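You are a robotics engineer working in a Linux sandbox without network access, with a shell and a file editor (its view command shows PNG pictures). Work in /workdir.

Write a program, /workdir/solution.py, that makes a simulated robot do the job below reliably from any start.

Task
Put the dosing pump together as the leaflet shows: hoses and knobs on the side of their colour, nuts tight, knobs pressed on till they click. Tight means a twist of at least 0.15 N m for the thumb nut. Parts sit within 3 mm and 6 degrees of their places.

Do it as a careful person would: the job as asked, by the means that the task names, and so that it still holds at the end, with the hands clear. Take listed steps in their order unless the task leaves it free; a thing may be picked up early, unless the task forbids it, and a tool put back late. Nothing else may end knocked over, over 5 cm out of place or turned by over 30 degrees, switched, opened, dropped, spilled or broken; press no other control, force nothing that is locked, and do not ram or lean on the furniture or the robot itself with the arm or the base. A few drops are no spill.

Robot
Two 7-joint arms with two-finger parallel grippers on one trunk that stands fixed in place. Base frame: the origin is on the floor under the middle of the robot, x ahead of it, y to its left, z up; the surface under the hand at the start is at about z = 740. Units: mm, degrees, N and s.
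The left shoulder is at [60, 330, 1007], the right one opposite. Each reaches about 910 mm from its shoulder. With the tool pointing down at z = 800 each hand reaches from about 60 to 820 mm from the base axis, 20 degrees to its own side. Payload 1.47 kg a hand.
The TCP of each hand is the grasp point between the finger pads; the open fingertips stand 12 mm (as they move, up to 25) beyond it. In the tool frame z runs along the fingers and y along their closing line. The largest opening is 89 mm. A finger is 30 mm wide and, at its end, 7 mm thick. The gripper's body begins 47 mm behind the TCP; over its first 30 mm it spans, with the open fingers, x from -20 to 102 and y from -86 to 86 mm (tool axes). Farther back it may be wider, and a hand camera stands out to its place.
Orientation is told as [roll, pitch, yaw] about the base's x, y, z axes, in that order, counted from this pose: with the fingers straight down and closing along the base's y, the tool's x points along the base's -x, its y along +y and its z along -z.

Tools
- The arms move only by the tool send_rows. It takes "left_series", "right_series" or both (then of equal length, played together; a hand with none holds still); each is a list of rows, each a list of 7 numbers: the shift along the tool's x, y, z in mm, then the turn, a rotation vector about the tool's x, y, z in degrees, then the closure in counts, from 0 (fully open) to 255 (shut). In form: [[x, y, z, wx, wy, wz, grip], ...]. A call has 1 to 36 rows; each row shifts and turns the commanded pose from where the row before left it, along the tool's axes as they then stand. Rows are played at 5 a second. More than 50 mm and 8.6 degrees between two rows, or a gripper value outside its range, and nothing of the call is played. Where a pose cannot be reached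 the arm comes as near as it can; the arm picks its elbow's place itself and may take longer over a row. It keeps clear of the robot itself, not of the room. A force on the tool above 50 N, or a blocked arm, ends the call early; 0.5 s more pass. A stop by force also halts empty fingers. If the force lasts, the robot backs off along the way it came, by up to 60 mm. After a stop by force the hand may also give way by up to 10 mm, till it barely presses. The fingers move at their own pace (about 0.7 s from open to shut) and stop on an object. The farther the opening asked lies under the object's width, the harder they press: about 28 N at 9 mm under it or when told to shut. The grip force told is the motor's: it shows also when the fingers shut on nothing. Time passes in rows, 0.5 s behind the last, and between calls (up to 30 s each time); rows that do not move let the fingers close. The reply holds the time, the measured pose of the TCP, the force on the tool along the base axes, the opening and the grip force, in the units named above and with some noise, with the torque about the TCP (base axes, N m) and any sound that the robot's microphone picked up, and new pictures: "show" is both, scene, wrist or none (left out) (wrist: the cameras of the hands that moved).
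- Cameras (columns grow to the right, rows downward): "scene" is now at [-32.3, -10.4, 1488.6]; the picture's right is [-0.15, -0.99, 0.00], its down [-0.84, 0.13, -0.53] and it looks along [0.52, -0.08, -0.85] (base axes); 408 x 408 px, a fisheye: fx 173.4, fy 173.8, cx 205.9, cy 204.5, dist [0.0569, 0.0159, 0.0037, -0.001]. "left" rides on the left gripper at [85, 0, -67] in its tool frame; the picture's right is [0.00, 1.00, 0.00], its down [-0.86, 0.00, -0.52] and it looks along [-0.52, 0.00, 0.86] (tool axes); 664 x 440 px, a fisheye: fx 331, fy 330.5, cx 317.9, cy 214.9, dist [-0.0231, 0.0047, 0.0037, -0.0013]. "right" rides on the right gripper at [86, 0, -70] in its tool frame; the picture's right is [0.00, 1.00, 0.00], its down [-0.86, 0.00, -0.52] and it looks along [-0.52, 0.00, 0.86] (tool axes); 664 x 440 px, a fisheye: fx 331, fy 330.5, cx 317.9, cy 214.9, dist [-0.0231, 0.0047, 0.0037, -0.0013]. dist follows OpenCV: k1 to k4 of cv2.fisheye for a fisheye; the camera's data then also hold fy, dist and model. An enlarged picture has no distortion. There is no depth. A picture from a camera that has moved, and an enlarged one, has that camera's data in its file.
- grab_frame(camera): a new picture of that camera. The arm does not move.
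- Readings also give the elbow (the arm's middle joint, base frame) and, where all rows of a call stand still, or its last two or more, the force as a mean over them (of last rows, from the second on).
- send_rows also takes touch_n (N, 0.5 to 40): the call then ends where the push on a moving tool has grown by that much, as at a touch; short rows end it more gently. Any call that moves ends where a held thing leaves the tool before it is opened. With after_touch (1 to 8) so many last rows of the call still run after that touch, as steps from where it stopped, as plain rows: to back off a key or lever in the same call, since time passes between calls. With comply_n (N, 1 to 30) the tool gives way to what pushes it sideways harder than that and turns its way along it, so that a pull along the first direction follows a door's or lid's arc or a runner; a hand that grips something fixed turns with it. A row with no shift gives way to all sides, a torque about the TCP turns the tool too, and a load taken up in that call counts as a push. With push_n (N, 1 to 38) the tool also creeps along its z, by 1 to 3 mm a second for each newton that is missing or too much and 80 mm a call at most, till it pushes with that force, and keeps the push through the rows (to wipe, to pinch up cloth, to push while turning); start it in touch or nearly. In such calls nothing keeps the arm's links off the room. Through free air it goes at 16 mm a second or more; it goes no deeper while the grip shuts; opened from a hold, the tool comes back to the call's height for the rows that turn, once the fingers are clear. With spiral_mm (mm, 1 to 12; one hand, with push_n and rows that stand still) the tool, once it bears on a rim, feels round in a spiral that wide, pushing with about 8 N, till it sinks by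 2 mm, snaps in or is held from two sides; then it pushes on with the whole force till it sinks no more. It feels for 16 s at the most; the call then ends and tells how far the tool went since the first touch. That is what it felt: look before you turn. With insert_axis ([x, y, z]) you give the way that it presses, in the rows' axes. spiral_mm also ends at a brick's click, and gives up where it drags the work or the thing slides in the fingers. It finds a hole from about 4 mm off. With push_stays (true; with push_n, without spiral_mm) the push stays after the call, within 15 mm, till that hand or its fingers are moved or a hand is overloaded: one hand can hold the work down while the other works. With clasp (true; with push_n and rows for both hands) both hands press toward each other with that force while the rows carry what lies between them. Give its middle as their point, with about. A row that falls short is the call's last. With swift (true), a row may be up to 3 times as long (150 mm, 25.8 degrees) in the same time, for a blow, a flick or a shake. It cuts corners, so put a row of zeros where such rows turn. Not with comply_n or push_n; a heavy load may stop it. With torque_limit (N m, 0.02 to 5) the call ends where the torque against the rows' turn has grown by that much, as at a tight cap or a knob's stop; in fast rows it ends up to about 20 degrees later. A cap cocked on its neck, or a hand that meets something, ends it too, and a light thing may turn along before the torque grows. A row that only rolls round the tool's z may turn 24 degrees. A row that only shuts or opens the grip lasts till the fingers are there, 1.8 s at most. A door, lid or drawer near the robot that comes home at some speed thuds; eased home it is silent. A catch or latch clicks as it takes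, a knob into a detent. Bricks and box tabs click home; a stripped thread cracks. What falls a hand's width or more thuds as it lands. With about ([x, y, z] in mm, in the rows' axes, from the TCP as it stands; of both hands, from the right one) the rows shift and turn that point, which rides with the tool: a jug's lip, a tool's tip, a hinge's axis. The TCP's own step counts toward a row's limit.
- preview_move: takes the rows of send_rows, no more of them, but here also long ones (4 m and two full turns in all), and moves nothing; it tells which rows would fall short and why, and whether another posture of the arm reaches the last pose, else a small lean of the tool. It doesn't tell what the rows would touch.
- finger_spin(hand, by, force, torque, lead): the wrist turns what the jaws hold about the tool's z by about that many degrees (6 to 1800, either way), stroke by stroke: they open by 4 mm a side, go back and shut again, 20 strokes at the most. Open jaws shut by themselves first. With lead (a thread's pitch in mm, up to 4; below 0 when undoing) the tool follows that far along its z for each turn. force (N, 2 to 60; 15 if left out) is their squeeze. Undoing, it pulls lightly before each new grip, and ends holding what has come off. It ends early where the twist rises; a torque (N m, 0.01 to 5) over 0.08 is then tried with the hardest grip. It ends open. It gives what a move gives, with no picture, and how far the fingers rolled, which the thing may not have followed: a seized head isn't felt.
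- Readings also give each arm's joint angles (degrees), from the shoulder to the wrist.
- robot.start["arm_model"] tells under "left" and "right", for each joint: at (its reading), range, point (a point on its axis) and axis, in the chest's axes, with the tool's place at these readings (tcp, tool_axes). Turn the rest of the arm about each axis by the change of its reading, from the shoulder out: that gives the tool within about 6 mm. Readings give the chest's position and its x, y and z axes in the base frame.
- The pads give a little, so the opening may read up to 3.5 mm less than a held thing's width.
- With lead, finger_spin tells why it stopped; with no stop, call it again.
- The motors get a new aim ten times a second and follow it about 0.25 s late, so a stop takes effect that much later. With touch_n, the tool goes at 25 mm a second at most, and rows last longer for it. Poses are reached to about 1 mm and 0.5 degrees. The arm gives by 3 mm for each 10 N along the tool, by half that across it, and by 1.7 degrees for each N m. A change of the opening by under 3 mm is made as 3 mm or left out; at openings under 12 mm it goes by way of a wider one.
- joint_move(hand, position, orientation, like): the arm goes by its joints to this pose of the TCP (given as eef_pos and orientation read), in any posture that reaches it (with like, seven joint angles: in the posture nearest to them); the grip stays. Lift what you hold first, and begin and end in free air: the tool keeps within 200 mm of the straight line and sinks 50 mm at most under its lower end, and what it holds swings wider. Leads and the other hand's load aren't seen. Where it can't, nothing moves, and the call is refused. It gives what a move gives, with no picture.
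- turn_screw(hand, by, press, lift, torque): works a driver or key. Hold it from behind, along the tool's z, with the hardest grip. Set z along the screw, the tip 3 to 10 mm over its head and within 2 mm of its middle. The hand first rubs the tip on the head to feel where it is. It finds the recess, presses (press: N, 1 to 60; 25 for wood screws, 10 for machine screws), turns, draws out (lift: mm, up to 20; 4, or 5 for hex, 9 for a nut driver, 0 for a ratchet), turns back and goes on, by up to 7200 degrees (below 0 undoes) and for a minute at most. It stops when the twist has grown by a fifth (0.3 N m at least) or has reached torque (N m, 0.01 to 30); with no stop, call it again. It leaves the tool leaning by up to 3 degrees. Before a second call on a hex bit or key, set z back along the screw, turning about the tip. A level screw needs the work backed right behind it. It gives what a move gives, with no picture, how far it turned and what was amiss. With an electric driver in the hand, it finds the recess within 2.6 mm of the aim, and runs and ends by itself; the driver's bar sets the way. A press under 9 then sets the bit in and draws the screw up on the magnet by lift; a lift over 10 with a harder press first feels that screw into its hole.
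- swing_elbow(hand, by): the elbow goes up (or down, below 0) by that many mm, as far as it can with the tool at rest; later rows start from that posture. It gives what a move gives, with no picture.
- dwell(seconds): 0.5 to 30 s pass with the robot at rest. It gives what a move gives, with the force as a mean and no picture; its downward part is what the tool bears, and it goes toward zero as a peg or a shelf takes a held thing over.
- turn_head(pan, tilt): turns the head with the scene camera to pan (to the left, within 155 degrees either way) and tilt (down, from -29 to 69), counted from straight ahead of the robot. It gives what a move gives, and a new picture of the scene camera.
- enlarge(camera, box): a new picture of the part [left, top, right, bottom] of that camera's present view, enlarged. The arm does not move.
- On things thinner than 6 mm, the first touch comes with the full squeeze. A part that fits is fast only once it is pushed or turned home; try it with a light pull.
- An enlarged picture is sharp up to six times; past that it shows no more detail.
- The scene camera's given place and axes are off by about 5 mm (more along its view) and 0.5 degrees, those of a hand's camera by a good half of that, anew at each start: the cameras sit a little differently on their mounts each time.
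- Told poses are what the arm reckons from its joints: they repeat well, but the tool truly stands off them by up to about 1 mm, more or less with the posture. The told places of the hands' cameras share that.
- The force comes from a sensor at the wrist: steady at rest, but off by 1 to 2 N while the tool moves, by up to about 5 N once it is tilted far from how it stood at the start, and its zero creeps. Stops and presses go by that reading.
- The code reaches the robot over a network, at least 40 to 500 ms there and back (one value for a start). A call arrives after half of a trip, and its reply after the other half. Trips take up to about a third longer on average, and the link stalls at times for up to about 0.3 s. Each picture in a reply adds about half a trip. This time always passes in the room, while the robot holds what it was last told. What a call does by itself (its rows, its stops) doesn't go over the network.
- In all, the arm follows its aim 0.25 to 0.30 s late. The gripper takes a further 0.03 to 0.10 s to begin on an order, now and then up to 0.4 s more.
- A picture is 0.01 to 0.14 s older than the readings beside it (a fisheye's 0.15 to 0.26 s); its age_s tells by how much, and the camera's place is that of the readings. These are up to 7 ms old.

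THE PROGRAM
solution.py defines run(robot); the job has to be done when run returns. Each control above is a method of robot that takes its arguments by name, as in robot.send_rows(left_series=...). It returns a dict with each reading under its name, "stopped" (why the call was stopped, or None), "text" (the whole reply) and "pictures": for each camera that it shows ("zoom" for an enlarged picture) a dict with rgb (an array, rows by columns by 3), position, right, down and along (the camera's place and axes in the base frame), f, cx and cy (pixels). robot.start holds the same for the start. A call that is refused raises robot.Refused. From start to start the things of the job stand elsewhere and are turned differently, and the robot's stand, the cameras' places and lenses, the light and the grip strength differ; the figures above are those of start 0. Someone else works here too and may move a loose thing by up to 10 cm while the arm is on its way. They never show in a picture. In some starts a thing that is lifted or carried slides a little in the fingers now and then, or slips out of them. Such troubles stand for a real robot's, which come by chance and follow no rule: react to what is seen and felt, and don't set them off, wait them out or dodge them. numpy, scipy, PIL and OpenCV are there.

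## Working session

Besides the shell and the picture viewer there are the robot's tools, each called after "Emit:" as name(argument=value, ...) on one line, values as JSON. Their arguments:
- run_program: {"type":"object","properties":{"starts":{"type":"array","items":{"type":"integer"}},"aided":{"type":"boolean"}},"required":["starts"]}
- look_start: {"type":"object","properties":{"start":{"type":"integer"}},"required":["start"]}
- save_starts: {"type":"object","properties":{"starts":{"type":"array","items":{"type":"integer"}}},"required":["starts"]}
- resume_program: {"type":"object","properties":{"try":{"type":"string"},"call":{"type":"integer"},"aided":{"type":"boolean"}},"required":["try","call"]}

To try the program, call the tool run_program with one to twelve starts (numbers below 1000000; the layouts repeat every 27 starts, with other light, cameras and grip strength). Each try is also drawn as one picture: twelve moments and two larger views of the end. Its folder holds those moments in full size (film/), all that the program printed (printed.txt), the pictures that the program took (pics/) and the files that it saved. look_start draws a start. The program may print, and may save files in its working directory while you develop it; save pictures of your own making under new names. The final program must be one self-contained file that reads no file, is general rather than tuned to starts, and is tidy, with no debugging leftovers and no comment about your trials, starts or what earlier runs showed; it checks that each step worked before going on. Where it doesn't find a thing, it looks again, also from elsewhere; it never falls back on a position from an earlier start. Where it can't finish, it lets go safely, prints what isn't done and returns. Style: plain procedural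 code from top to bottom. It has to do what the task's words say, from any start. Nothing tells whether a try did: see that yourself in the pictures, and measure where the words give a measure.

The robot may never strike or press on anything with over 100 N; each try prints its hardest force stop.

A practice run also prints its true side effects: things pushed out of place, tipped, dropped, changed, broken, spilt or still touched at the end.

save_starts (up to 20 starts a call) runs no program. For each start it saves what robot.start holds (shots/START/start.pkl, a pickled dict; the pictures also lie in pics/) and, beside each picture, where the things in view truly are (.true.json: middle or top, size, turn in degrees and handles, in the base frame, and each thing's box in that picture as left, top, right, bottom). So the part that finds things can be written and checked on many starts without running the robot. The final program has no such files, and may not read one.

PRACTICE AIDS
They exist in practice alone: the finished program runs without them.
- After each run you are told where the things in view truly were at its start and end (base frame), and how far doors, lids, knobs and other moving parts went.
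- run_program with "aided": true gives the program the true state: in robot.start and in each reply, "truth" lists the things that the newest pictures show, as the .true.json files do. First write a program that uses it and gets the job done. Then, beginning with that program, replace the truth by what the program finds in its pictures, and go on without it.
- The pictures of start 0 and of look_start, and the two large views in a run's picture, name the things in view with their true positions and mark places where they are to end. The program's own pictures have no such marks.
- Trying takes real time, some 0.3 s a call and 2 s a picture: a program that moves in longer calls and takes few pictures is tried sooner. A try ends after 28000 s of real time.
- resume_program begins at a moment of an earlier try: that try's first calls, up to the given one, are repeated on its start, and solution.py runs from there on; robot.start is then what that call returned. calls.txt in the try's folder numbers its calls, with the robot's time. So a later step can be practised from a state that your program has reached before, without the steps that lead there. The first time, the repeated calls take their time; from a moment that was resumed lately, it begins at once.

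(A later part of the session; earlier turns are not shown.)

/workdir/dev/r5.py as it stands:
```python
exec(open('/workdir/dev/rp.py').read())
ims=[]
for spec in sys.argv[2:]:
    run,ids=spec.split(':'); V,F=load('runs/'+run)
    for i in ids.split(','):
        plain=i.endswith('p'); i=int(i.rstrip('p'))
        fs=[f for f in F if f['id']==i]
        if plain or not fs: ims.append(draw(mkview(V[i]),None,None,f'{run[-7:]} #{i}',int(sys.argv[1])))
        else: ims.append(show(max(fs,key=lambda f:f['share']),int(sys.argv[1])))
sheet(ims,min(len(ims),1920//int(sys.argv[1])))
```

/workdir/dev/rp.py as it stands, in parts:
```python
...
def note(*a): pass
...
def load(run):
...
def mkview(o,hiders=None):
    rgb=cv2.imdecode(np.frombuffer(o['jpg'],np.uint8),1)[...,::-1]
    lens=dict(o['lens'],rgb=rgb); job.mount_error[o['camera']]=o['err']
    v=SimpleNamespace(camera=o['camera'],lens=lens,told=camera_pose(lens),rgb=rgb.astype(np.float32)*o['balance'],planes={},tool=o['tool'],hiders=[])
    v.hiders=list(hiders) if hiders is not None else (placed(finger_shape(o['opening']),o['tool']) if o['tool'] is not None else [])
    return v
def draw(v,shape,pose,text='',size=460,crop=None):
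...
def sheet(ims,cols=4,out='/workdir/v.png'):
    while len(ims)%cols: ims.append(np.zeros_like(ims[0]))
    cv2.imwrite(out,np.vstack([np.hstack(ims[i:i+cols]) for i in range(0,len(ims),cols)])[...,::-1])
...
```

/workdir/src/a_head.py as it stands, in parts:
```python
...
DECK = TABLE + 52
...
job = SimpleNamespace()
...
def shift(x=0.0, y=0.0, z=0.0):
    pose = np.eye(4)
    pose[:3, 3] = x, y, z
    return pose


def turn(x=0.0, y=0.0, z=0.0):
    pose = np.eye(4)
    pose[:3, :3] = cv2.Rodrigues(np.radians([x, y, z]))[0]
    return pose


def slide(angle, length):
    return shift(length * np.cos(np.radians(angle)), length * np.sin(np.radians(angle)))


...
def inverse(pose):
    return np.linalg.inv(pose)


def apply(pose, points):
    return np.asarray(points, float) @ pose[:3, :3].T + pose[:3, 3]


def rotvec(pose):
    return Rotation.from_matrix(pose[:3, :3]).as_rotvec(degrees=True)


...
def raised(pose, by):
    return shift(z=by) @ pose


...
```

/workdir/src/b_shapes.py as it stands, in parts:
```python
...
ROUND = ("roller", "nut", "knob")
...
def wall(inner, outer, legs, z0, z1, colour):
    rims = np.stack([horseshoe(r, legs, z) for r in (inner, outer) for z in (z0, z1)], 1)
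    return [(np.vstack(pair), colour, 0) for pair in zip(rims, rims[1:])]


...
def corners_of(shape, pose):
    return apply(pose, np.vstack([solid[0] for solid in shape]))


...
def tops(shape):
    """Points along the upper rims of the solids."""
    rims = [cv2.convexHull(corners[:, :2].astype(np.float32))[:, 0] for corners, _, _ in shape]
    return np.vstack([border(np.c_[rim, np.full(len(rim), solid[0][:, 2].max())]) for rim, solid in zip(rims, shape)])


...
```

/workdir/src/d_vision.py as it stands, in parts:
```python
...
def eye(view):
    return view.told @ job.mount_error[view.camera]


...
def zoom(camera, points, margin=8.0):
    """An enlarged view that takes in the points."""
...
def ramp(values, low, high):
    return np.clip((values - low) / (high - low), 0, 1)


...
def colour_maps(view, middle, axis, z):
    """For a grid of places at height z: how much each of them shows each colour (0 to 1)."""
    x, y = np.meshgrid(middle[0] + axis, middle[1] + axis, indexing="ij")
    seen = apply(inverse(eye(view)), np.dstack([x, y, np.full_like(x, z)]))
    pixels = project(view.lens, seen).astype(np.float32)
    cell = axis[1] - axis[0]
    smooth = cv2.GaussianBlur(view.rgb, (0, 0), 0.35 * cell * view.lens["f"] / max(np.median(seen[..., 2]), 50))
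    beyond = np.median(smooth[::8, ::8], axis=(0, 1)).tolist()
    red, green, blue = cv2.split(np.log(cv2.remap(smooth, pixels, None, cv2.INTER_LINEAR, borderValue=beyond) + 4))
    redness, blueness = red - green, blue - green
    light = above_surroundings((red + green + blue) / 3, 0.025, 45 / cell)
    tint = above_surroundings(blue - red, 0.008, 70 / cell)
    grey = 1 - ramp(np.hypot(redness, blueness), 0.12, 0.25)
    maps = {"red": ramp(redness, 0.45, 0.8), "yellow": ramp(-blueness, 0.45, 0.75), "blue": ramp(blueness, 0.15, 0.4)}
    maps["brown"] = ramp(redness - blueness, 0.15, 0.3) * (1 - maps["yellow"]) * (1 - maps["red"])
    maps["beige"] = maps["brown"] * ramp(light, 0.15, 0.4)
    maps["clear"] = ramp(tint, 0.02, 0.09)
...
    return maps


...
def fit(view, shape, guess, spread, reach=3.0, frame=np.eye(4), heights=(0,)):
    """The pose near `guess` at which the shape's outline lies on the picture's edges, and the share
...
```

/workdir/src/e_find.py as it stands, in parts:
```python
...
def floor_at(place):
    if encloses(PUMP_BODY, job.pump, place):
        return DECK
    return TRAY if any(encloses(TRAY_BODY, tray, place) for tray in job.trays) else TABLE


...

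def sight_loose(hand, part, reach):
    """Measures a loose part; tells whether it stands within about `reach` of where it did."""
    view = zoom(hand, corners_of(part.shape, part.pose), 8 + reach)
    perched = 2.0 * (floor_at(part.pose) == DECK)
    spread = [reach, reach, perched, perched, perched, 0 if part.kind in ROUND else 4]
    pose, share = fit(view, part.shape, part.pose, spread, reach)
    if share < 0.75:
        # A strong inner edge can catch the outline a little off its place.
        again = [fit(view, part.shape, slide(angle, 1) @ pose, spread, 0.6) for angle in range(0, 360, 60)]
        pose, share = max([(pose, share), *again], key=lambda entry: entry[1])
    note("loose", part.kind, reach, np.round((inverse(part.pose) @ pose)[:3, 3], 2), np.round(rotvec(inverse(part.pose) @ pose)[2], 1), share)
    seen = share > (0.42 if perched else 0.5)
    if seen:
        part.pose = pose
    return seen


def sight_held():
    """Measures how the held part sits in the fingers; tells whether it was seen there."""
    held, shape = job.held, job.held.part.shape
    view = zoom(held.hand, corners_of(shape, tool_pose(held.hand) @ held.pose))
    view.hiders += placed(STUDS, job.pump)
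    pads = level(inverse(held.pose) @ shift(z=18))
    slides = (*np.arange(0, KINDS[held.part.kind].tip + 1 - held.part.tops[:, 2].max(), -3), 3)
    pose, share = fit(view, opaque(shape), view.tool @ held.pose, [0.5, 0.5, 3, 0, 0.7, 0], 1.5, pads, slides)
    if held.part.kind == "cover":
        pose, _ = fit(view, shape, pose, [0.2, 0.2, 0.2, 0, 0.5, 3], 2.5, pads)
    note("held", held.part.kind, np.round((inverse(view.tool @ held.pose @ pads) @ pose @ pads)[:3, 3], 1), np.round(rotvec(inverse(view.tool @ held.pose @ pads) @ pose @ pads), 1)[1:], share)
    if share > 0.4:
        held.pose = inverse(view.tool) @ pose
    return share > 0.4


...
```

```bash
cd /workdir && python - <<'E'
exec(open('/workdir/dev/rp.py').read())
V,F=load('runs/028_start3'); last=None
for i,o in V.items():
    for t in o['truth'] or []:
        if t['name']=='dosing pump' and (t['centre'],t['yaw'])!=last: last=(t['centre'],t['yaw']); print(i,round(o['clock']),last)
E
grep -n "   >" runs/028_start3/log.txt | cut -c1-200 | head -12; python dev/r5.py 480 028_start3:135,138,294,303 028_start9:385,726 028_start0:107p,111p
```

```text
4 8 ([596.0, -46.0, 792.0], 78.0)
550 818 ([594.0, -47.0, 792.0], 77.0)
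686 1029 ([594.0, -45.0, 792.0], 77.0)
696 1056 ([593.0, -46.0, 792.0], 77.0)
733 1130 ([592.0, -46.0, 792.0], 77.0)
780 1222 ([589.0, -48.0, 792.0], 79.0)
790 1250 ([587.0, -50.0, 792.0], 80.0)
828 1347 ([583.0, -50.0, 792.0], 81.0)
839 1378 ([580.0, -51.0, 792.0], 81.0)
876 1440 ([578.0, -52.0, 792.0], 82.0)
887 1466 ([577.0, -52.0, 792.0], 83.0)
926 1553 ([576.0, -53.0, 792.0], 84.0)
937 1590 ([572.0, -55.0, 792.0], 86.0)
954 1633 ([569.0, -55.0, 792.0], 87.0)
976 1683 ([568.0, -56.0, 792.0], 88.0)
987 1709 ([565.0, -57.0, 792.0], 89.0)
33:[167|105]    > send_rows ['heard: thud']
60:[413|283]    > send_rows ['heard: thud']
90:[695|472]    > send_rows ['heard: thud']
124:[812|544]    > send_rows ['the left tool went since the first touch: [-1.9, 1.3, -1.2]']
164:[939|635]    > send_rows ['the right tool went since the first touch: [-7.6, -1.9, -1.4]']
184:[1006|680]    > send_rows ['the right tool went since the first touch: [-2.2, -4.1, -3.0]', 'stopped in row 5 (right hand): it sank and bears again, or is held from two sides; the commanded pose i
186:[1024|681]    > send_rows ['the right tool went since the first touch: [0.7, 2.7, -0.7]']
192:[1051|691]    > send_rows ['the right tool went since the first touch: [-1.6, 0.4, -3.7]']
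208:[1108|727]    > send_rows ['the right tool went since the first touch: [-2.9, -3.9, -2.7]', 'stopped in row 5 (right hand): it sank and bears again, or is held from two sides; the commanded pose i
210:[1126|728]    > send_rows ['the right tool went since the first touch: [0.7, 0.8, -0.5]']
216:[1140|738]    > send_rows ['the right tool went since the first touch: [-0.4, -1.0, -10.0]', 'stopped in row 5 (right hand): it sank and bears again, or is held from two sides; the commanded pose 
232:[1200|774]    > send_rows ['the right tool went since the first touch: [-0.5, 0.1, -10.2]', 'stopped in row 5 (right hand): it sank and bears again, or is held from two sides; the commanded pose iTraceback (most recent call last):
  File "/workdir/dev/r5.py", line 8, in <module>
    if plain or not fs: ims.append(draw(mkview(V[i]),None,None,f'{run[-7:]} #{i}',int(sys.argv[1])))
                                               ~^^^
KeyError: 111
```

```bash
cd /workdir && python dev/r5.py 480 028_start3:135,138,294,303 028_start9:385,726,403 028_start0:107p
```

```text
(no output)
```

View /workdir/v.png

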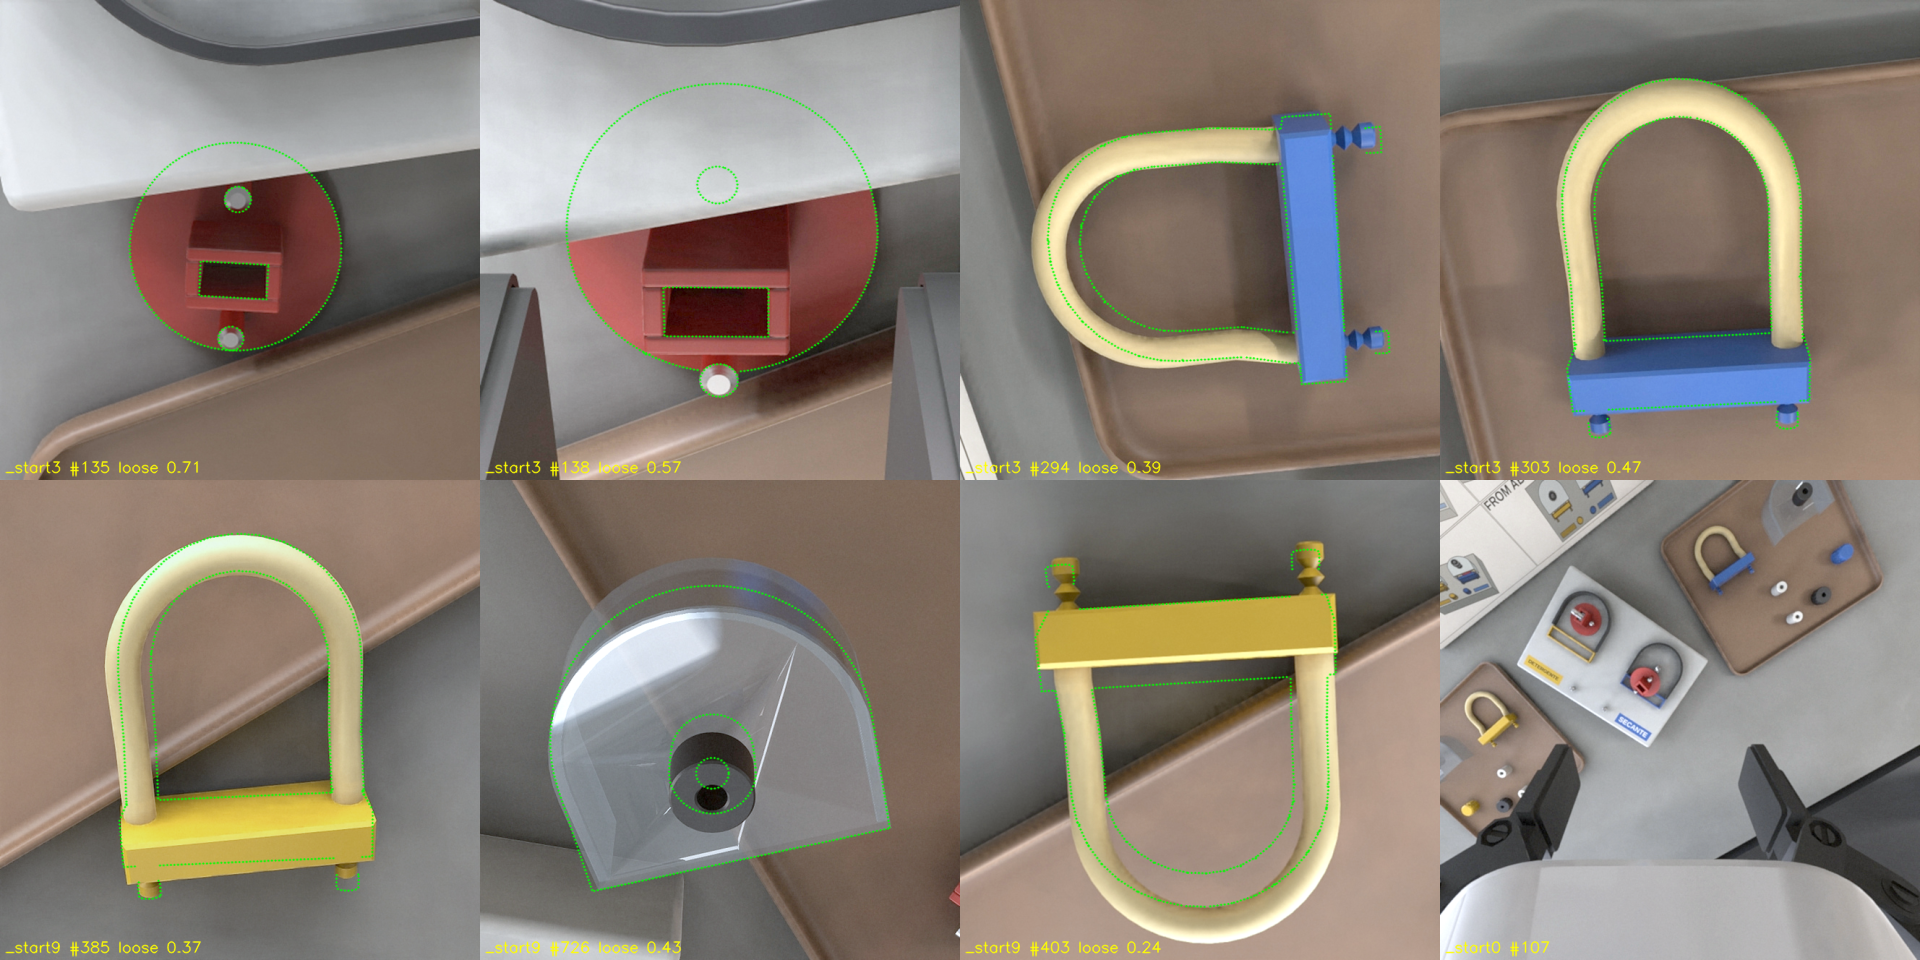

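```bash
cd /workdir && python - <<'E'
p='src/e_find.py'; s=open(p).read()
a=s.index('def sight_loose'); b=s.index('def sight_held')
s=s[:a]+'''def sight_loose(hand, part, reach):
    """Measures a loose part; tells whether it stands within about `reach` of where it did."""
    view = zoom(hand, corners_of(part.shape, part.pose), 8 + reach)
    pose, share = fit_loose(view, part, reach)
    note("loose", part.kind, reach, np.round((inverse(part.pose) @ pose)[:3, 3], 2), np.round(rotvec(inverse(part.pose) @ pose), 1), share)
    seen = share > (0.42 if floor_at(part.pose) == DECK else 0.5)
    if seen:
        part.pose = pose
    return seen


'''+s[b:]
s=s.replace('''def sight_loose(hand''','''def fit_loose(view, part, reach):
    def best_of(guesses, spread, reach):
        return max((fit(view, part.shape, guess, spread, reach) for guess in guesses), key=lambda entry: entry[1])

    perched = 2.0 * (floor_at(part.pose) == DECK or part.pose[2, 2] < 0.9999)
    spread = [reach, reach, perched, perched, perched, 0 if part.kind in ROUND else 4]
    pose, share = fit(view, part.shape, part.pose, spread, reach)
    if share < 0.75:
        # A strong inner edge can catch the outline a little off its place.
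        polished = best_of([slide(angle, 1) @ pose for angle in range(0, 360, 60)], spread, 0.6)
        pose, share = max((pose, share), polished, key=lambda entry: entry[1])
    if share < 0.65 and part.kind not in ROUND:
        # It may rest with one side on something.
        middle = shift(*part.tops.mean(0))
        leans = [turn(*slide(angle, 14)[:2, 3]) for angle in range(0, 360, 45)]
        guesses = [raised(part.pose, 7) @ middle @ lean @ inverse(middle) for lean in leans]
        leaning = best_of(guesses, [4, 4, 5, 6, 6, 6], 5)
        if leaning[1] > share + 0.15:
            pose, share = leaning
    return pose, share


def sight_loose(hand''')
open(p,'w').write(s)
E
cat > dev/lean.py <<'E'
exec(open('/workdir/dev/rp.py').read())
for run in sorted(glob.glob('/workdir/runs/028*')):
    V,F=load(run); seen=set(); cnt={}
    for f in F:
        if f['by']!='sight_loose' or f['id'] in seen or f['kind'] in ROUND: continue
        seen.add(f['id']); o=f['v']
        old=max(g['share'] for g in F if g['id']==f['id'])
        mid=apply(f['guess'],corners_of(f['shape'],np.eye(4)).mean(0))
        tr=[t for t in o['truth'] if f['kind'] in t['name'] and np.linalg.norm(np.array(t['centre'][:2])-mid[:2])<45]
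        t=tr[0] if tr else None
        if old>0.75: continue
        key=(f['kind'],tuple(t['centre']) if t else None); cnt[key]=cnt.get(key,0)+1
        if cnt[key]>(3 if t and t['tilt']<40 else 1): continue
        job.pump=o['pump']; job.trays=[]
        part=SimpleNamespace(kind=f['kind'],shape=f['shape'],tops=tops(f['shape']),pose=f['guess'])
        t0=time.time(); pose,share=fit_loose(mkview(o,f['hiders']),part,f['reach'])
        c=corners_of(f['shape'],pose); c=(c.min(0)+c.max(0))/2
        print(run[-3:],f['id'],f['kind'],f['reach'],f'old {old:.2f} new {share:.2f} tilt {np.degrees(np.arccos(pose[2,2])):.0f}',c.round(),'true',t and (t['centre'],t['tilt']),f'{time.time()-t0:.1f}s',flush=True)
E
timeout 570 python dev/lean.py
```

```text
rt0 114 rotor 5 old 0.28 new 0.93 tilt 22 [542.  28. 809.] true ([541.0, 33.0, 812.0], 22) 0.4s
rt0 147 rotor 5 old 0.29 new 0.86 tilt 22 [542.  29. 810.] true ([541.0, 33.0, 812.0], 22) 0.4s
rt0 203 rotor 5 old 0.32 new 0.94 tilt 22 [542.  29. 809.] true ([541.0, 33.0, 812.0], 22) 0.4s
rt0 500 cover 5 old 0.06 new 0.06 tilt 0 [651. -28. 775.] true None 0.4s
t10 224 hose 5 old 0.36 new 0.61 tilt 13 [633.  59. 765.] true ([632.0, 57.0, 750.0], 162) 1.2s
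t10 412 hose 5 old 0.22 new 0.22 tilt 8 [649.   1. 802.] true None 1.1s
rt2 116 rotor 5 old 0.23 new 0.48 tilt 15 [ 656. -103.  818.] true ([651.0, -107.0, 807.0], 117) 0.4s
rt2 340 hose 5 old 0.34 new 0.62 tilt 9 [638.  71. 772.] true ([637.0, 63.0, 749.0], 163) 1.1s
rt2 855 cover 5 old 0.25 new 0.42 tilt 27 [ 650. -246.  776.] true ([655.0, -248.0, 765.0], 149) 0.3s
rt3 135 rotor 5 old 0.71 new 0.70 tilt 0 [ 523. -172.  752.] true ([522.0, -173.0, 752.0], 0) 0.1s
rt3 138 rotor 1.5 old 0.57 new 0.59 tilt 0 [ 523. -172.  752.] true ([522.0, -173.0, 752.0], 0) 0.4s
rt3 156 rotor 5 old 0.29 new 0.31 tilt 8 [574.  44. 807.] true ([574.0, 48.0, 810.0], 108) 0.4s
rt3 294 hose 5 old 0.39 new 0.97 tilt 7 [ 657. -262.  757.] true ([658.0, -264.0, 759.0], 7) 1.1s
rt3 303 hose 5 old 0.47 new 0.96 tilt 7 [ 658. -262.  757.] true ([658.0, -264.0, 759.0], 7) 1.1s
rt3 335 hose 5 old 0.47 new 0.99 tilt 7 [ 657. -262.  757.] true ([658.0, -264.0, 759.0], 7) 1.1s
rt4 273 hose 5 old 0.09 new 0.10 tilt 0 [ 621. -169.  752.] true ([624.0, -167.0, 773.0], 63) 1.0s
rt6 70 rotor 1.5 old 0.31 new 0.33 tilt 0 [522. 130. 756.] true ([535.0, 155.0, 756.0], 0) 0.4s
rt6 282 hose 5 old 0.12 new 0.07 tilt 2 [481.  -9. 801.] true None 1.1s
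rt9 97 rotor 5 old 0.20 new 0.21 tilt 0 [ 587. -304.  756.] true ([599.0, -302.0, 758.0], 121) 0.3s
rt9 385 hose 5 old 0.37 new 0.97 tilt 18 [687.  61. 756.] true ([692.0, 66.0, 763.0], 18) 1.1s
rt9 403 hose 5 old 0.24 new 0.93 tilt 19 [687.  62. 757.] true ([692.0, 66.0, 763.0], 18) 1.1s
rt9 441 hose 5 old 0.36 new 0.96 tilt 18 [688.  61. 756.] true ([692.0, 66.0, 763.0], 18) 1.2s
rt9 567 hose 5 old 0.22 new 0.22 tilt 7 [ 503. -105.  803.] true None 1.2s
rt9 650 cover 1.5 old 0.06 new 0.06 tilt 0 [732. 252. 779.] true None 0.3s
rt9 726 cover 5 old 0.43 new 0.89 tilt 13 [ 680. -251.  780.] true ([686.0, -256.0, 770.0], 12) 0.3s
rt9 735 cover 5 old 0.37 new 0.88 tilt 13 [ 680. -251.  779.] true ([686.0, -256.0, 770.0], 12) 0.3s
rt9 744 cover 5 old 0.42 new 0.89 tilt 12 [ 680. -251.  779.] true ([686.0, -256.0, 770.0], 12) 0.3s
```

```bash
cd /workdir && cat > dev/lie.py <<'E'
exec(open('/workdir/dev/rp.py').read())
def bulk(part):
    shape=[s for s in part.shape if s[1] not in ('dark','steel',None)]
    if part.kind=='cover': shape=shape+wall(36.5,38.9,29,0,29,'clear')
    return shape
def attitudes():
    for tilt in range(0,181,20):
        sides=np.linspace(0,360,int(18*np.sin(np.radians(tilt))+1.01),endpoint=False)
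        for side,yaw in product(sides,range(0,360,20)):
            yield turn(z=yaw)@turn(x=tilt)@turn(z=side)
def guess_lies(view,shape,place):
    cell,z=2.0,place[2,3]+15
    axis=np.arange(-100,101,cell)
    maps=colour_maps(view,place[:2,3],axis,z)
    blob=(2*np.max([maps[c] for _,c,_ in shape],axis=0)-1).astype(np.float32)
    corners=np.vstack([s[0] for s in shape]); middle=(corners.min(0)+corners.max(0))/2
    ends=np.cumsum([len(s[0]) for s in shape])[:-1]
    camera=eye(view)[:3,3]; found=[]
    for att in attitudes():
        pose=att@shift(*-middle); pose=shift(*place[:2,3],place[2,3]-apply(pose,corners)[:,2].min())@pose
        rays=apply(pose,corners)-camera
        cells=((camera+rays*(z-camera[2])/rays[:,2:])[:,:2]-place[:2,3])/cell+30
        kernel=np.zeros((61,61),np.float32)
        for solid in np.split(np.round(cells[:,::-1]*16).astype(np.int32),ends): cv2.fillConvexPoly(kernel,cv2.convexHull(solid),1,shift=4)
        sc=cv2.matchTemplate(blob,kernel,cv2.TM_CCORR); i,j=np.unravel_index(sc.argmax(),sc.shape)
        found.append((sc[i,j],shift(axis[i+30],axis[j+30])@pose))
    found.sort(key=lambda e:-e[0])
    return found,blob,shift(*middle)
ims=[]
for run in sorted(glob.glob('/workdir/runs/028*')):
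    V,F=load(run); seen=set(); cnt={}
    for f in F:
        if f['by']!='sight_loose' or f['id'] in seen or f['kind'] in ROUND: continue
        seen.add(f['id']); o=f['v']
        mid=apply(f['guess'],corners_of(f['shape'],np.eye(4)).mean(0))
        tr=[t for t in o['truth'] if f['kind'] in t['name'] and np.linalg.norm(np.array(t['centre'][:2])-mid[:2])<45]
        if not tr or tr[0]['tilt']<5 or f['reach']<5: continue
        t=tr[0]; key=(f['kind'],tuple(t['centre'])); cnt[key]=cnt.get(key,0)+1
        if cnt[key]>1: continue
        part=SimpleNamespace(kind=f['kind'],shape=f['shape']); shape=bulk(part); view=mkview(o,f['hiders'])
        t0=time.time(); found,blob,middle=guess_lies(view,shape,shift(*mid[:2],f['guess'][2,3])); t1=time.time()
        fits=[fit(view,shape,g,[4,4,4,8,8,8],5,middle) for _,g in found[:24]]
        k=int(np.argmax([x[1] for x in fits])); pose,share=fits[k]
        tilt=lambda p:np.degrees(np.arccos(p[2,2]))
        other=max([s for p,s in fits if np.degrees(np.arccos(np.clip(p[:3,2]@pose[:3,2],-1,1)))>25],default=0)
        print(run[-3:],f['id'],f['kind'],f'rank {k} share {share:.2f} (other {other:.2f}) tilt {tilt(pose):.0f} true',t['tilt'],(pose@middle)[:3,3].round(),t['centre'],f'{t1-t0:.1f}s {time.time()-t1:.1f}s',flush=True)
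        im=draw(view,shape,pose,f"{run[-2:]} #{f['id']} {share:.2f} {tilt(pose):.0f}/{t['tilt']}",380); im[:101,:101]=(blob[...,None]*127+127).astype(np.uint8); ims.append(im)
sheet(ims,5)
E
python - <<'E'
p='/workdir/src/d_vision.py'; s=open(p).read()
s=s.replace('''maps["beige"] = maps["brown"] * ramp(light, 0.15, 0.4)''','''maps["beige"] = ramp(-blueness - redness, 0.04, 0.14) * (1 - maps["yellow"])''')
open(p,'w').write(s)
E
timeout 570 python dev/lie.py
```

```text
rt0 114 rotor rank 10 share 0.94 (other 0.00) tilt 20 true 22 [540.  31. 811.] [541.0, 33.0, 812.0] 1.3s 0.5s
rt0 299 hose rank 16 share 0.92 (other 0.73) tilt 7 true 7 [662. 118. 807.] [663.0, 119.0, 807.0] 1.5s 1.9s
t10 224 hose rank 20 share 0.99 (other 0.61) tilt 162 true 162 [632.  57. 750.] [632.0, 57.0, 750.0] 1.4s 2.1s
rt2 116 rotor rank 1 share 0.71 (other 0.00) tilt 17 true 117 [ 653. -103.  821.] [651.0, -107.0, 807.0] 1.2s 0.5s
rt2 340 hose rank 21 share 0.98 (other 0.62) tilt 163 true 163 [637.  63. 749.] [637.0, 63.0, 749.0] 1.5s 2.2s
rt2 855 cover rank 21 share 0.51 (other 0.46) tilt 144 true 149 [ 655. -236.  780.] [655.0, -248.0, 765.0] 1.4s 1.7s
rt3 156 rotor rank 6 share 0.94 (other 0.78) tilt 108 true 108 [573.  48. 810.] [574.0, 48.0, 810.0] 1.2s 0.5s
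rt3 294 hose rank 2 share 0.95 (other 0.68) tilt 7 true 7 [ 658. -263.  760.] [658.0, -264.0, 759.0] 1.4s 2.1s
rt4 132 rotor rank 0 share 0.95 (other 0.00) tilt 14 true 15 [506. -34. 809.] [506.0, -35.0, 809.0] 1.2s 0.5s
rt4 247 hose rank 15 share 0.94 (other 0.74) tilt 7 true 7 [584. -45. 807.] [585.0, -45.0, 807.0] 1.4s 2.1s
rt4 273 hose rank 1 share 0.68 (other 0.54) tilt 63 true 63 [ 623. -167.  779.] [624.0, -167.0, 773.0] 1.5s 1.8s
rt5 217 hose rank 7 share 0.90 (other 0.73) tilt 11 true 11 [630. -70. 809.] [631.0, -69.0, 808.0] 1.5s 2.1s
rt9 97 rotor rank 2 share 0.97 (other 0.80) tilt 121 true 121 [ 598. -302.  759.] [599.0, -302.0, 758.0] 1.3s 0.4s
rt9 385 hose rank 18 share 0.97 (other 0.57) tilt 18 true 18 [692.  65. 763.] [692.0, 66.0, 763.0] 1.3s 1.9s
rt9 726 cover rank 13 share 0.38 (other 0.33) tilt 102 true 12 [ 693. -246.  787.] [686.0, -256.0, 770.0] 1.2s 1.4s
```

View /workdir/v.png

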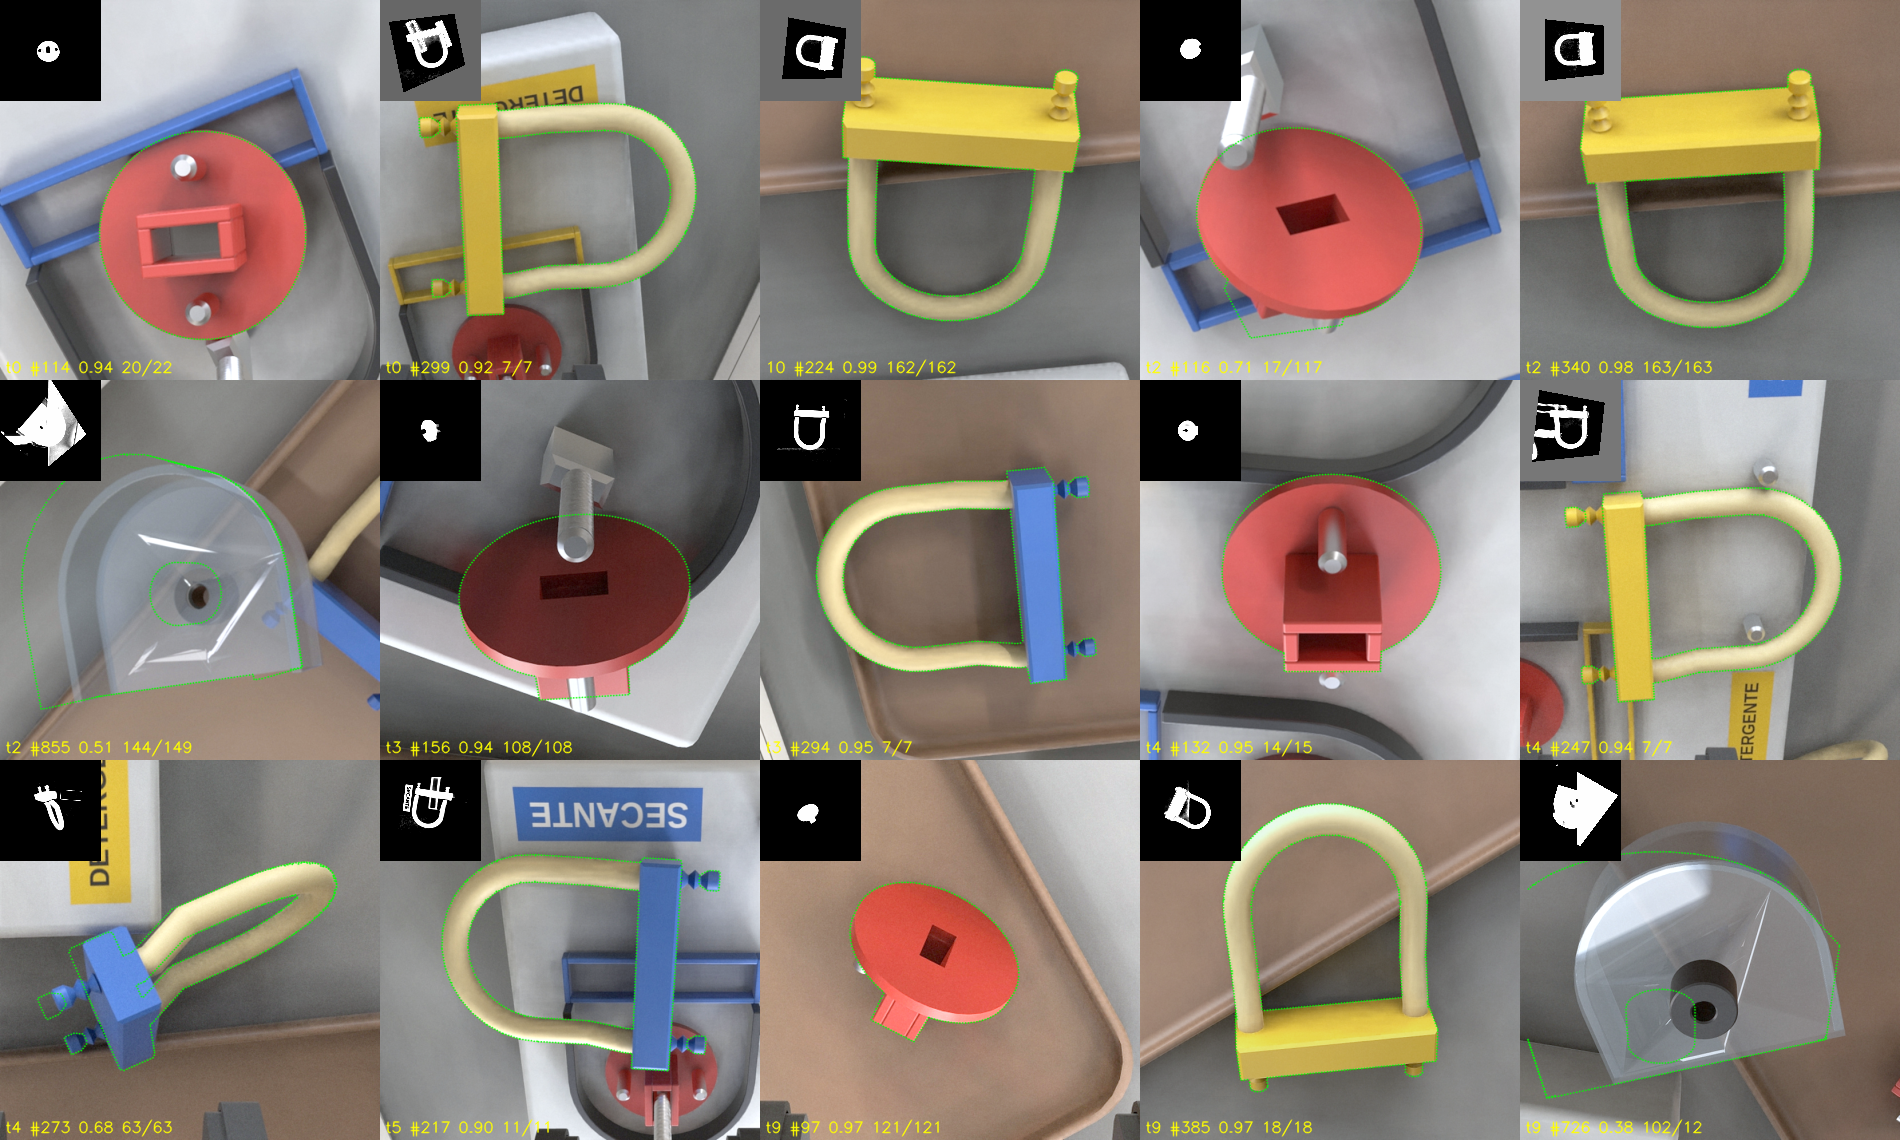

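```bash
cd /workdir; ls; cat final.sh; cat build.sh; wc -l src/*; diff -r old4 src | head -300
```

```text
__pycache__
build.sh
dev
exp
final.sh
old1
old2
old3
old4
pics
runs
shots
solution.py
src
start0
tab.py
v.png
v1.png
v2.png
#!/bin/bash
# the program without the development hooks
cd /workdir; cat src/[a-y]_*.py | grep -v '^ *note(' | python -c "import sys; sys.stdout.write(sys.stdin.read().rstrip('\n')+'\n')" > ${1:-solution.py}; python -m py_compile ${1:-solution.py}
#!/bin/sh
cd /workdir; cat src/[a-y]_*.py dev/hooks.py "$@" > solution.py; python3 -c "import ast;ast.parse(open('solution.py').read())"; python3 -m pyflakes solution.py 2>/dev/null | head; wc -l solution.py
   99 src/a_head.py
  192 src/b_shapes.py
  134 src/c_motion.py
  251 src/d_vision.py
  222 src/e_find.py
  104 src/f_plan.py
  313 src/g_steps.py
 1315 total
diff -r old4/a_head.py src/a_head.py
8a9
> from contextlib import suppress
diff -r old4/b_shapes.py src/b_shapes.py
178,179c178,180
<         return [("black", 0.5, ring(5, 8, 42)), ("grey", 0.8, border(horseshoe(34, 25, 29))),
<                 ("grey", -0.8, border(horseshoe(46, 35, 20))), ("black", -0.5, ring(22, 25, 36))]
---
>         inside, outside = border(horseshoe(35, 25, 29)), border(horseshoe(46, 35, 20))
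>         return [("black", 0.5, ring(5, 8, 42)), ("black", -0.5, ring(22, 25, 36)), ("clear", 0.7, inside),
>                 ("clear", -0.7, outside), ("brown", -0.4, inside), ("brown", 0.4, outside)]
diff -r old4/d_vision.py src/d_vision.py
25a26,31
> def white_balance(rgb):
>     """The gains that take the colour cast out of a picture which shows mostly the grey table."""
>     smooth = cv2.GaussianBlur(rgb, (0, 0), 2) + 1
>     return np.median(smooth[..., 1:2] / smooth, axis=(0, 1))
> 
> 
27,28c33
<     """A view of this part of the camera's picture. A camera's first view, which shows mostly the
<     grey table, also sets its white balance."""
---
>     """A view of this part of the camera's picture. A camera's first view sets its white balance."""
32,33c37
<         smooth = cv2.GaussianBlur(rgb, (0, 0), 2) + 1
<         job.balance[camera] = np.median(smooth[..., 1:2] / smooth, axis=(0, 1))
---
>         job.balance[camera] = white_balance(rgb)
65c69,71
<     return enlarge(hand, [(width - height) / 2, 0, (width + height) / 2, height])
---
>     view = enlarge(hand, [(width - height) / 2, 0, (width + height) / 2, height])
>     view.rgb *= white_balance(view.rgb)
>     return view
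77a84,90
> def above_surroundings(values, step, radius):
>     """By how much each value exceeds the median round it, which is taken in 256 steps."""
>     middle = np.median(values)
>     steps = np.clip((values - middle) / step + 128.5, 0, 255).astype(np.uint8)
>     return values - middle - (cv2.medianBlur(steps, 2 * int(radius) + 1) - 128.0) * step
> 
> 
87,90c100,104
<     redness, blueness, light = red - green, blue - green, (red + green + blue) / 3
<     light -= cv2.medianBlur((light * 44).astype(np.uint8), 2 * int(45 / cell) + 1) / 44
<     maps = {"red": ramp(redness, 0.45, 0.8), "yellow": ramp(-blueness, 0.45, 0.75), "blue": ramp(blueness, 0.15, 0.4),
<             "grey": 1 - ramp(np.hypot(redness, blueness), 0.12, 0.25)}
---
>     redness, blueness = red - green, blue - green
>     light = above_surroundings((red + green + blue) / 3, 0.025, 45 / cell)
>     tint = above_surroundings(blue - red, 0.008, 70 / cell)
>     grey = 1 - ramp(np.hypot(redness, blueness), 0.12, 0.25)
>     maps = {"red": ramp(redness, 0.45, 0.8), "yellow": ramp(-blueness, 0.45, 0.75), "blue": ramp(blueness, 0.15, 0.4)}
92,94c106,109
<     maps["beige"] = maps["brown"] * ramp(light, 0.15, 0.4)
<     maps["white"] = maps["grey"] * ramp(light, 0.15, 0.45)
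<     maps["black"] = maps["grey"] * ramp(-light, 0.1, 0.35)
---
>     maps["beige"] = ramp(-blueness - redness, 0.04, 0.14) * (1 - maps["yellow"])
>     maps["clear"] = ramp(tint, 0.02, 0.09)
>     maps["white"] = grey * ramp(light, 0.15, 0.45)
>     maps["black"] = grey * ramp(-light, 0.1, 0.35)
diff -r old4/e_find.py src/e_find.py
88,89c88,89
< def recognise(parts, views, anywhere):
<     """Gives the parts that have no place the likeliest one in the views, [(view, its middle)]."""
---
> def recognise(parts, views, least, anywhere):
>     """Gives each part the likeliest place in the views, [(view, its middle)], if one scores at least so much."""
99,101c99,101
<                     doubt = sum(0.3 for tool in job.failed if apart(tool, pose) < 12)
<                     if score > 0.65 and not any(encloses(shape, place, pose, 2) for shape, place in known):
<                         found.append((score - doubt, at_height(pose, floor)))
---
>                     score -= sum(0.12 for tool in job.failed if apart(tool, pose) < 15)
>                     if score > least and not any(encloses(shape, place, pose, 2) for shape, place in known):
>                         found.append((score, at_height(pose, floor)))
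109c109,110
<     """Looks for the parts whose place is not known: near a place first, then all round the work."""
---
>     """Looks for the parts whose place is not known: near a place first, then all round the work,
>     and then again from other sides, asking less of their looks."""
113c114
<     for twist, place in product((0, 60), places):
---
>     for (twist, least), place in product(((0, 0.83), (60, 0.7), (-60, 0.55)), places):
117c118
<         recognise(missing, [(overview(nearer_hand(place), place, twist), place)], anywhere=True)
---
>         recognise(missing, [(overview(nearer_hand(place), place, twist), place)], least, anywhere=True)
137c138
<     recognise(job.loose, views, anywhere=False)
---
>     recognise(job.loose, views, 0.65, anywhere=False)
162,165c163,167
< def sight_loose(hand, part, reach):
<     """Measures a loose part; tells whether it stands within about `reach` of where it did."""
<     view = zoom(hand, corners_of(part.shape, part.pose), 8 + reach)
<     perched = 2.0 * (floor_at(part.pose) == DECK)
---
> def fit_loose(view, part, reach):
>     def best_of(guesses, spread, reach):
>         return max((fit(view, part.shape, guess, spread, reach) for guess in guesses), key=lambda entry: entry[1])
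> 
>     perched = 2.0 * (floor_at(part.pose) == DECK or part.pose[2, 2] < 0.9999)
170,173c172,190
<         again = [fit(view, part.shape, slide(angle, 1) @ pose, spread, 0.6) for angle in range(0, 360, 60)]
<         pose, share = max([(pose, share), *again], key=lambda entry: entry[1])
<     note("loose", part.kind, reach, np.round((inverse(part.pose) @ pose)[:3, 3], 2), np.round(rotvec(inverse(part.pose) @ pose)[2], 1), share)
<     seen = share > (0.42 if perched else 0.5)
---
>         polished = best_of([slide(angle, 1) @ pose for angle in range(0, 360, 60)], spread, 0.6)
>         pose, share = max((pose, share), polished, key=lambda entry: entry[1])
>     if share < 0.65 and part.kind not in ROUND:
>         # It may rest with one side on something.
>         middle = shift(*part.tops.mean(0))
>         leans = [turn(*slide(angle, 14)[:2, 3]) for angle in range(0, 360, 45)]
>         guesses = [raised(part.pose, 7) @ middle @ lean @ inverse(middle) for lean in leans]
>         leaning = best_of(guesses, [4, 4, 5, 6, 6, 6], 5)
>         if leaning[1] > share + 0.15:
>             pose, share = leaning
>     return pose, share
> 
> 
> def sight_loose(hand, part, reach):
>     """Measures a loose part; tells whether it stands within about `reach` of where it did."""
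>     view = zoom(hand, corners_of(part.shape, part.pose), 8 + reach)
>     pose, share = fit_loose(view, part, reach)
>     note("loose", part.kind, reach, np.round((inverse(part.pose) @ pose)[:3, 3], 2), np.round(rotvec(inverse(part.pose) @ pose), 1), share)
>     seen = share > (0.42 if floor_at(part.pose) == DECK else 0.5)
Only in old4: final_026.py
diff -r old4/g_steps.py src/g_steps.py
34c34
< def lose(part, near):
---
> def lose(part, near, why):
36c36,37
<     note("LOST", part.kind, near[:3, 3].round())
---
>     print(f"A {part.kind} {why}.")
>     note("LOST", part.kind, near[:3, 3].round(), why)
47c48
<         lose(job.held.part, tool_pose(job.held.hand))
---
>         lose(job.held.part, tool_pose(job.held.hand), "slipped out of the fingers")
81c82
<         lose(part, part.pose)
---
>         lose(part, part.pose, "could not be taken where it was last seen")
214c215
<             lose(part, job.pump @ seat)
---
>             lose(part, job.pump @ seat, "is not on its seat")
248c249
<         lose(part, job.pump @ seat)
---
>         lose(part, job.pump @ seat, "is not on its seat")
308,309c309,310
<     try:
<         if job.held:
---
>     if job.held:
>         with suppress(Lost):
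311,312d311
<     except Lost:
<         print("A part slipped out of the fingers.")
```

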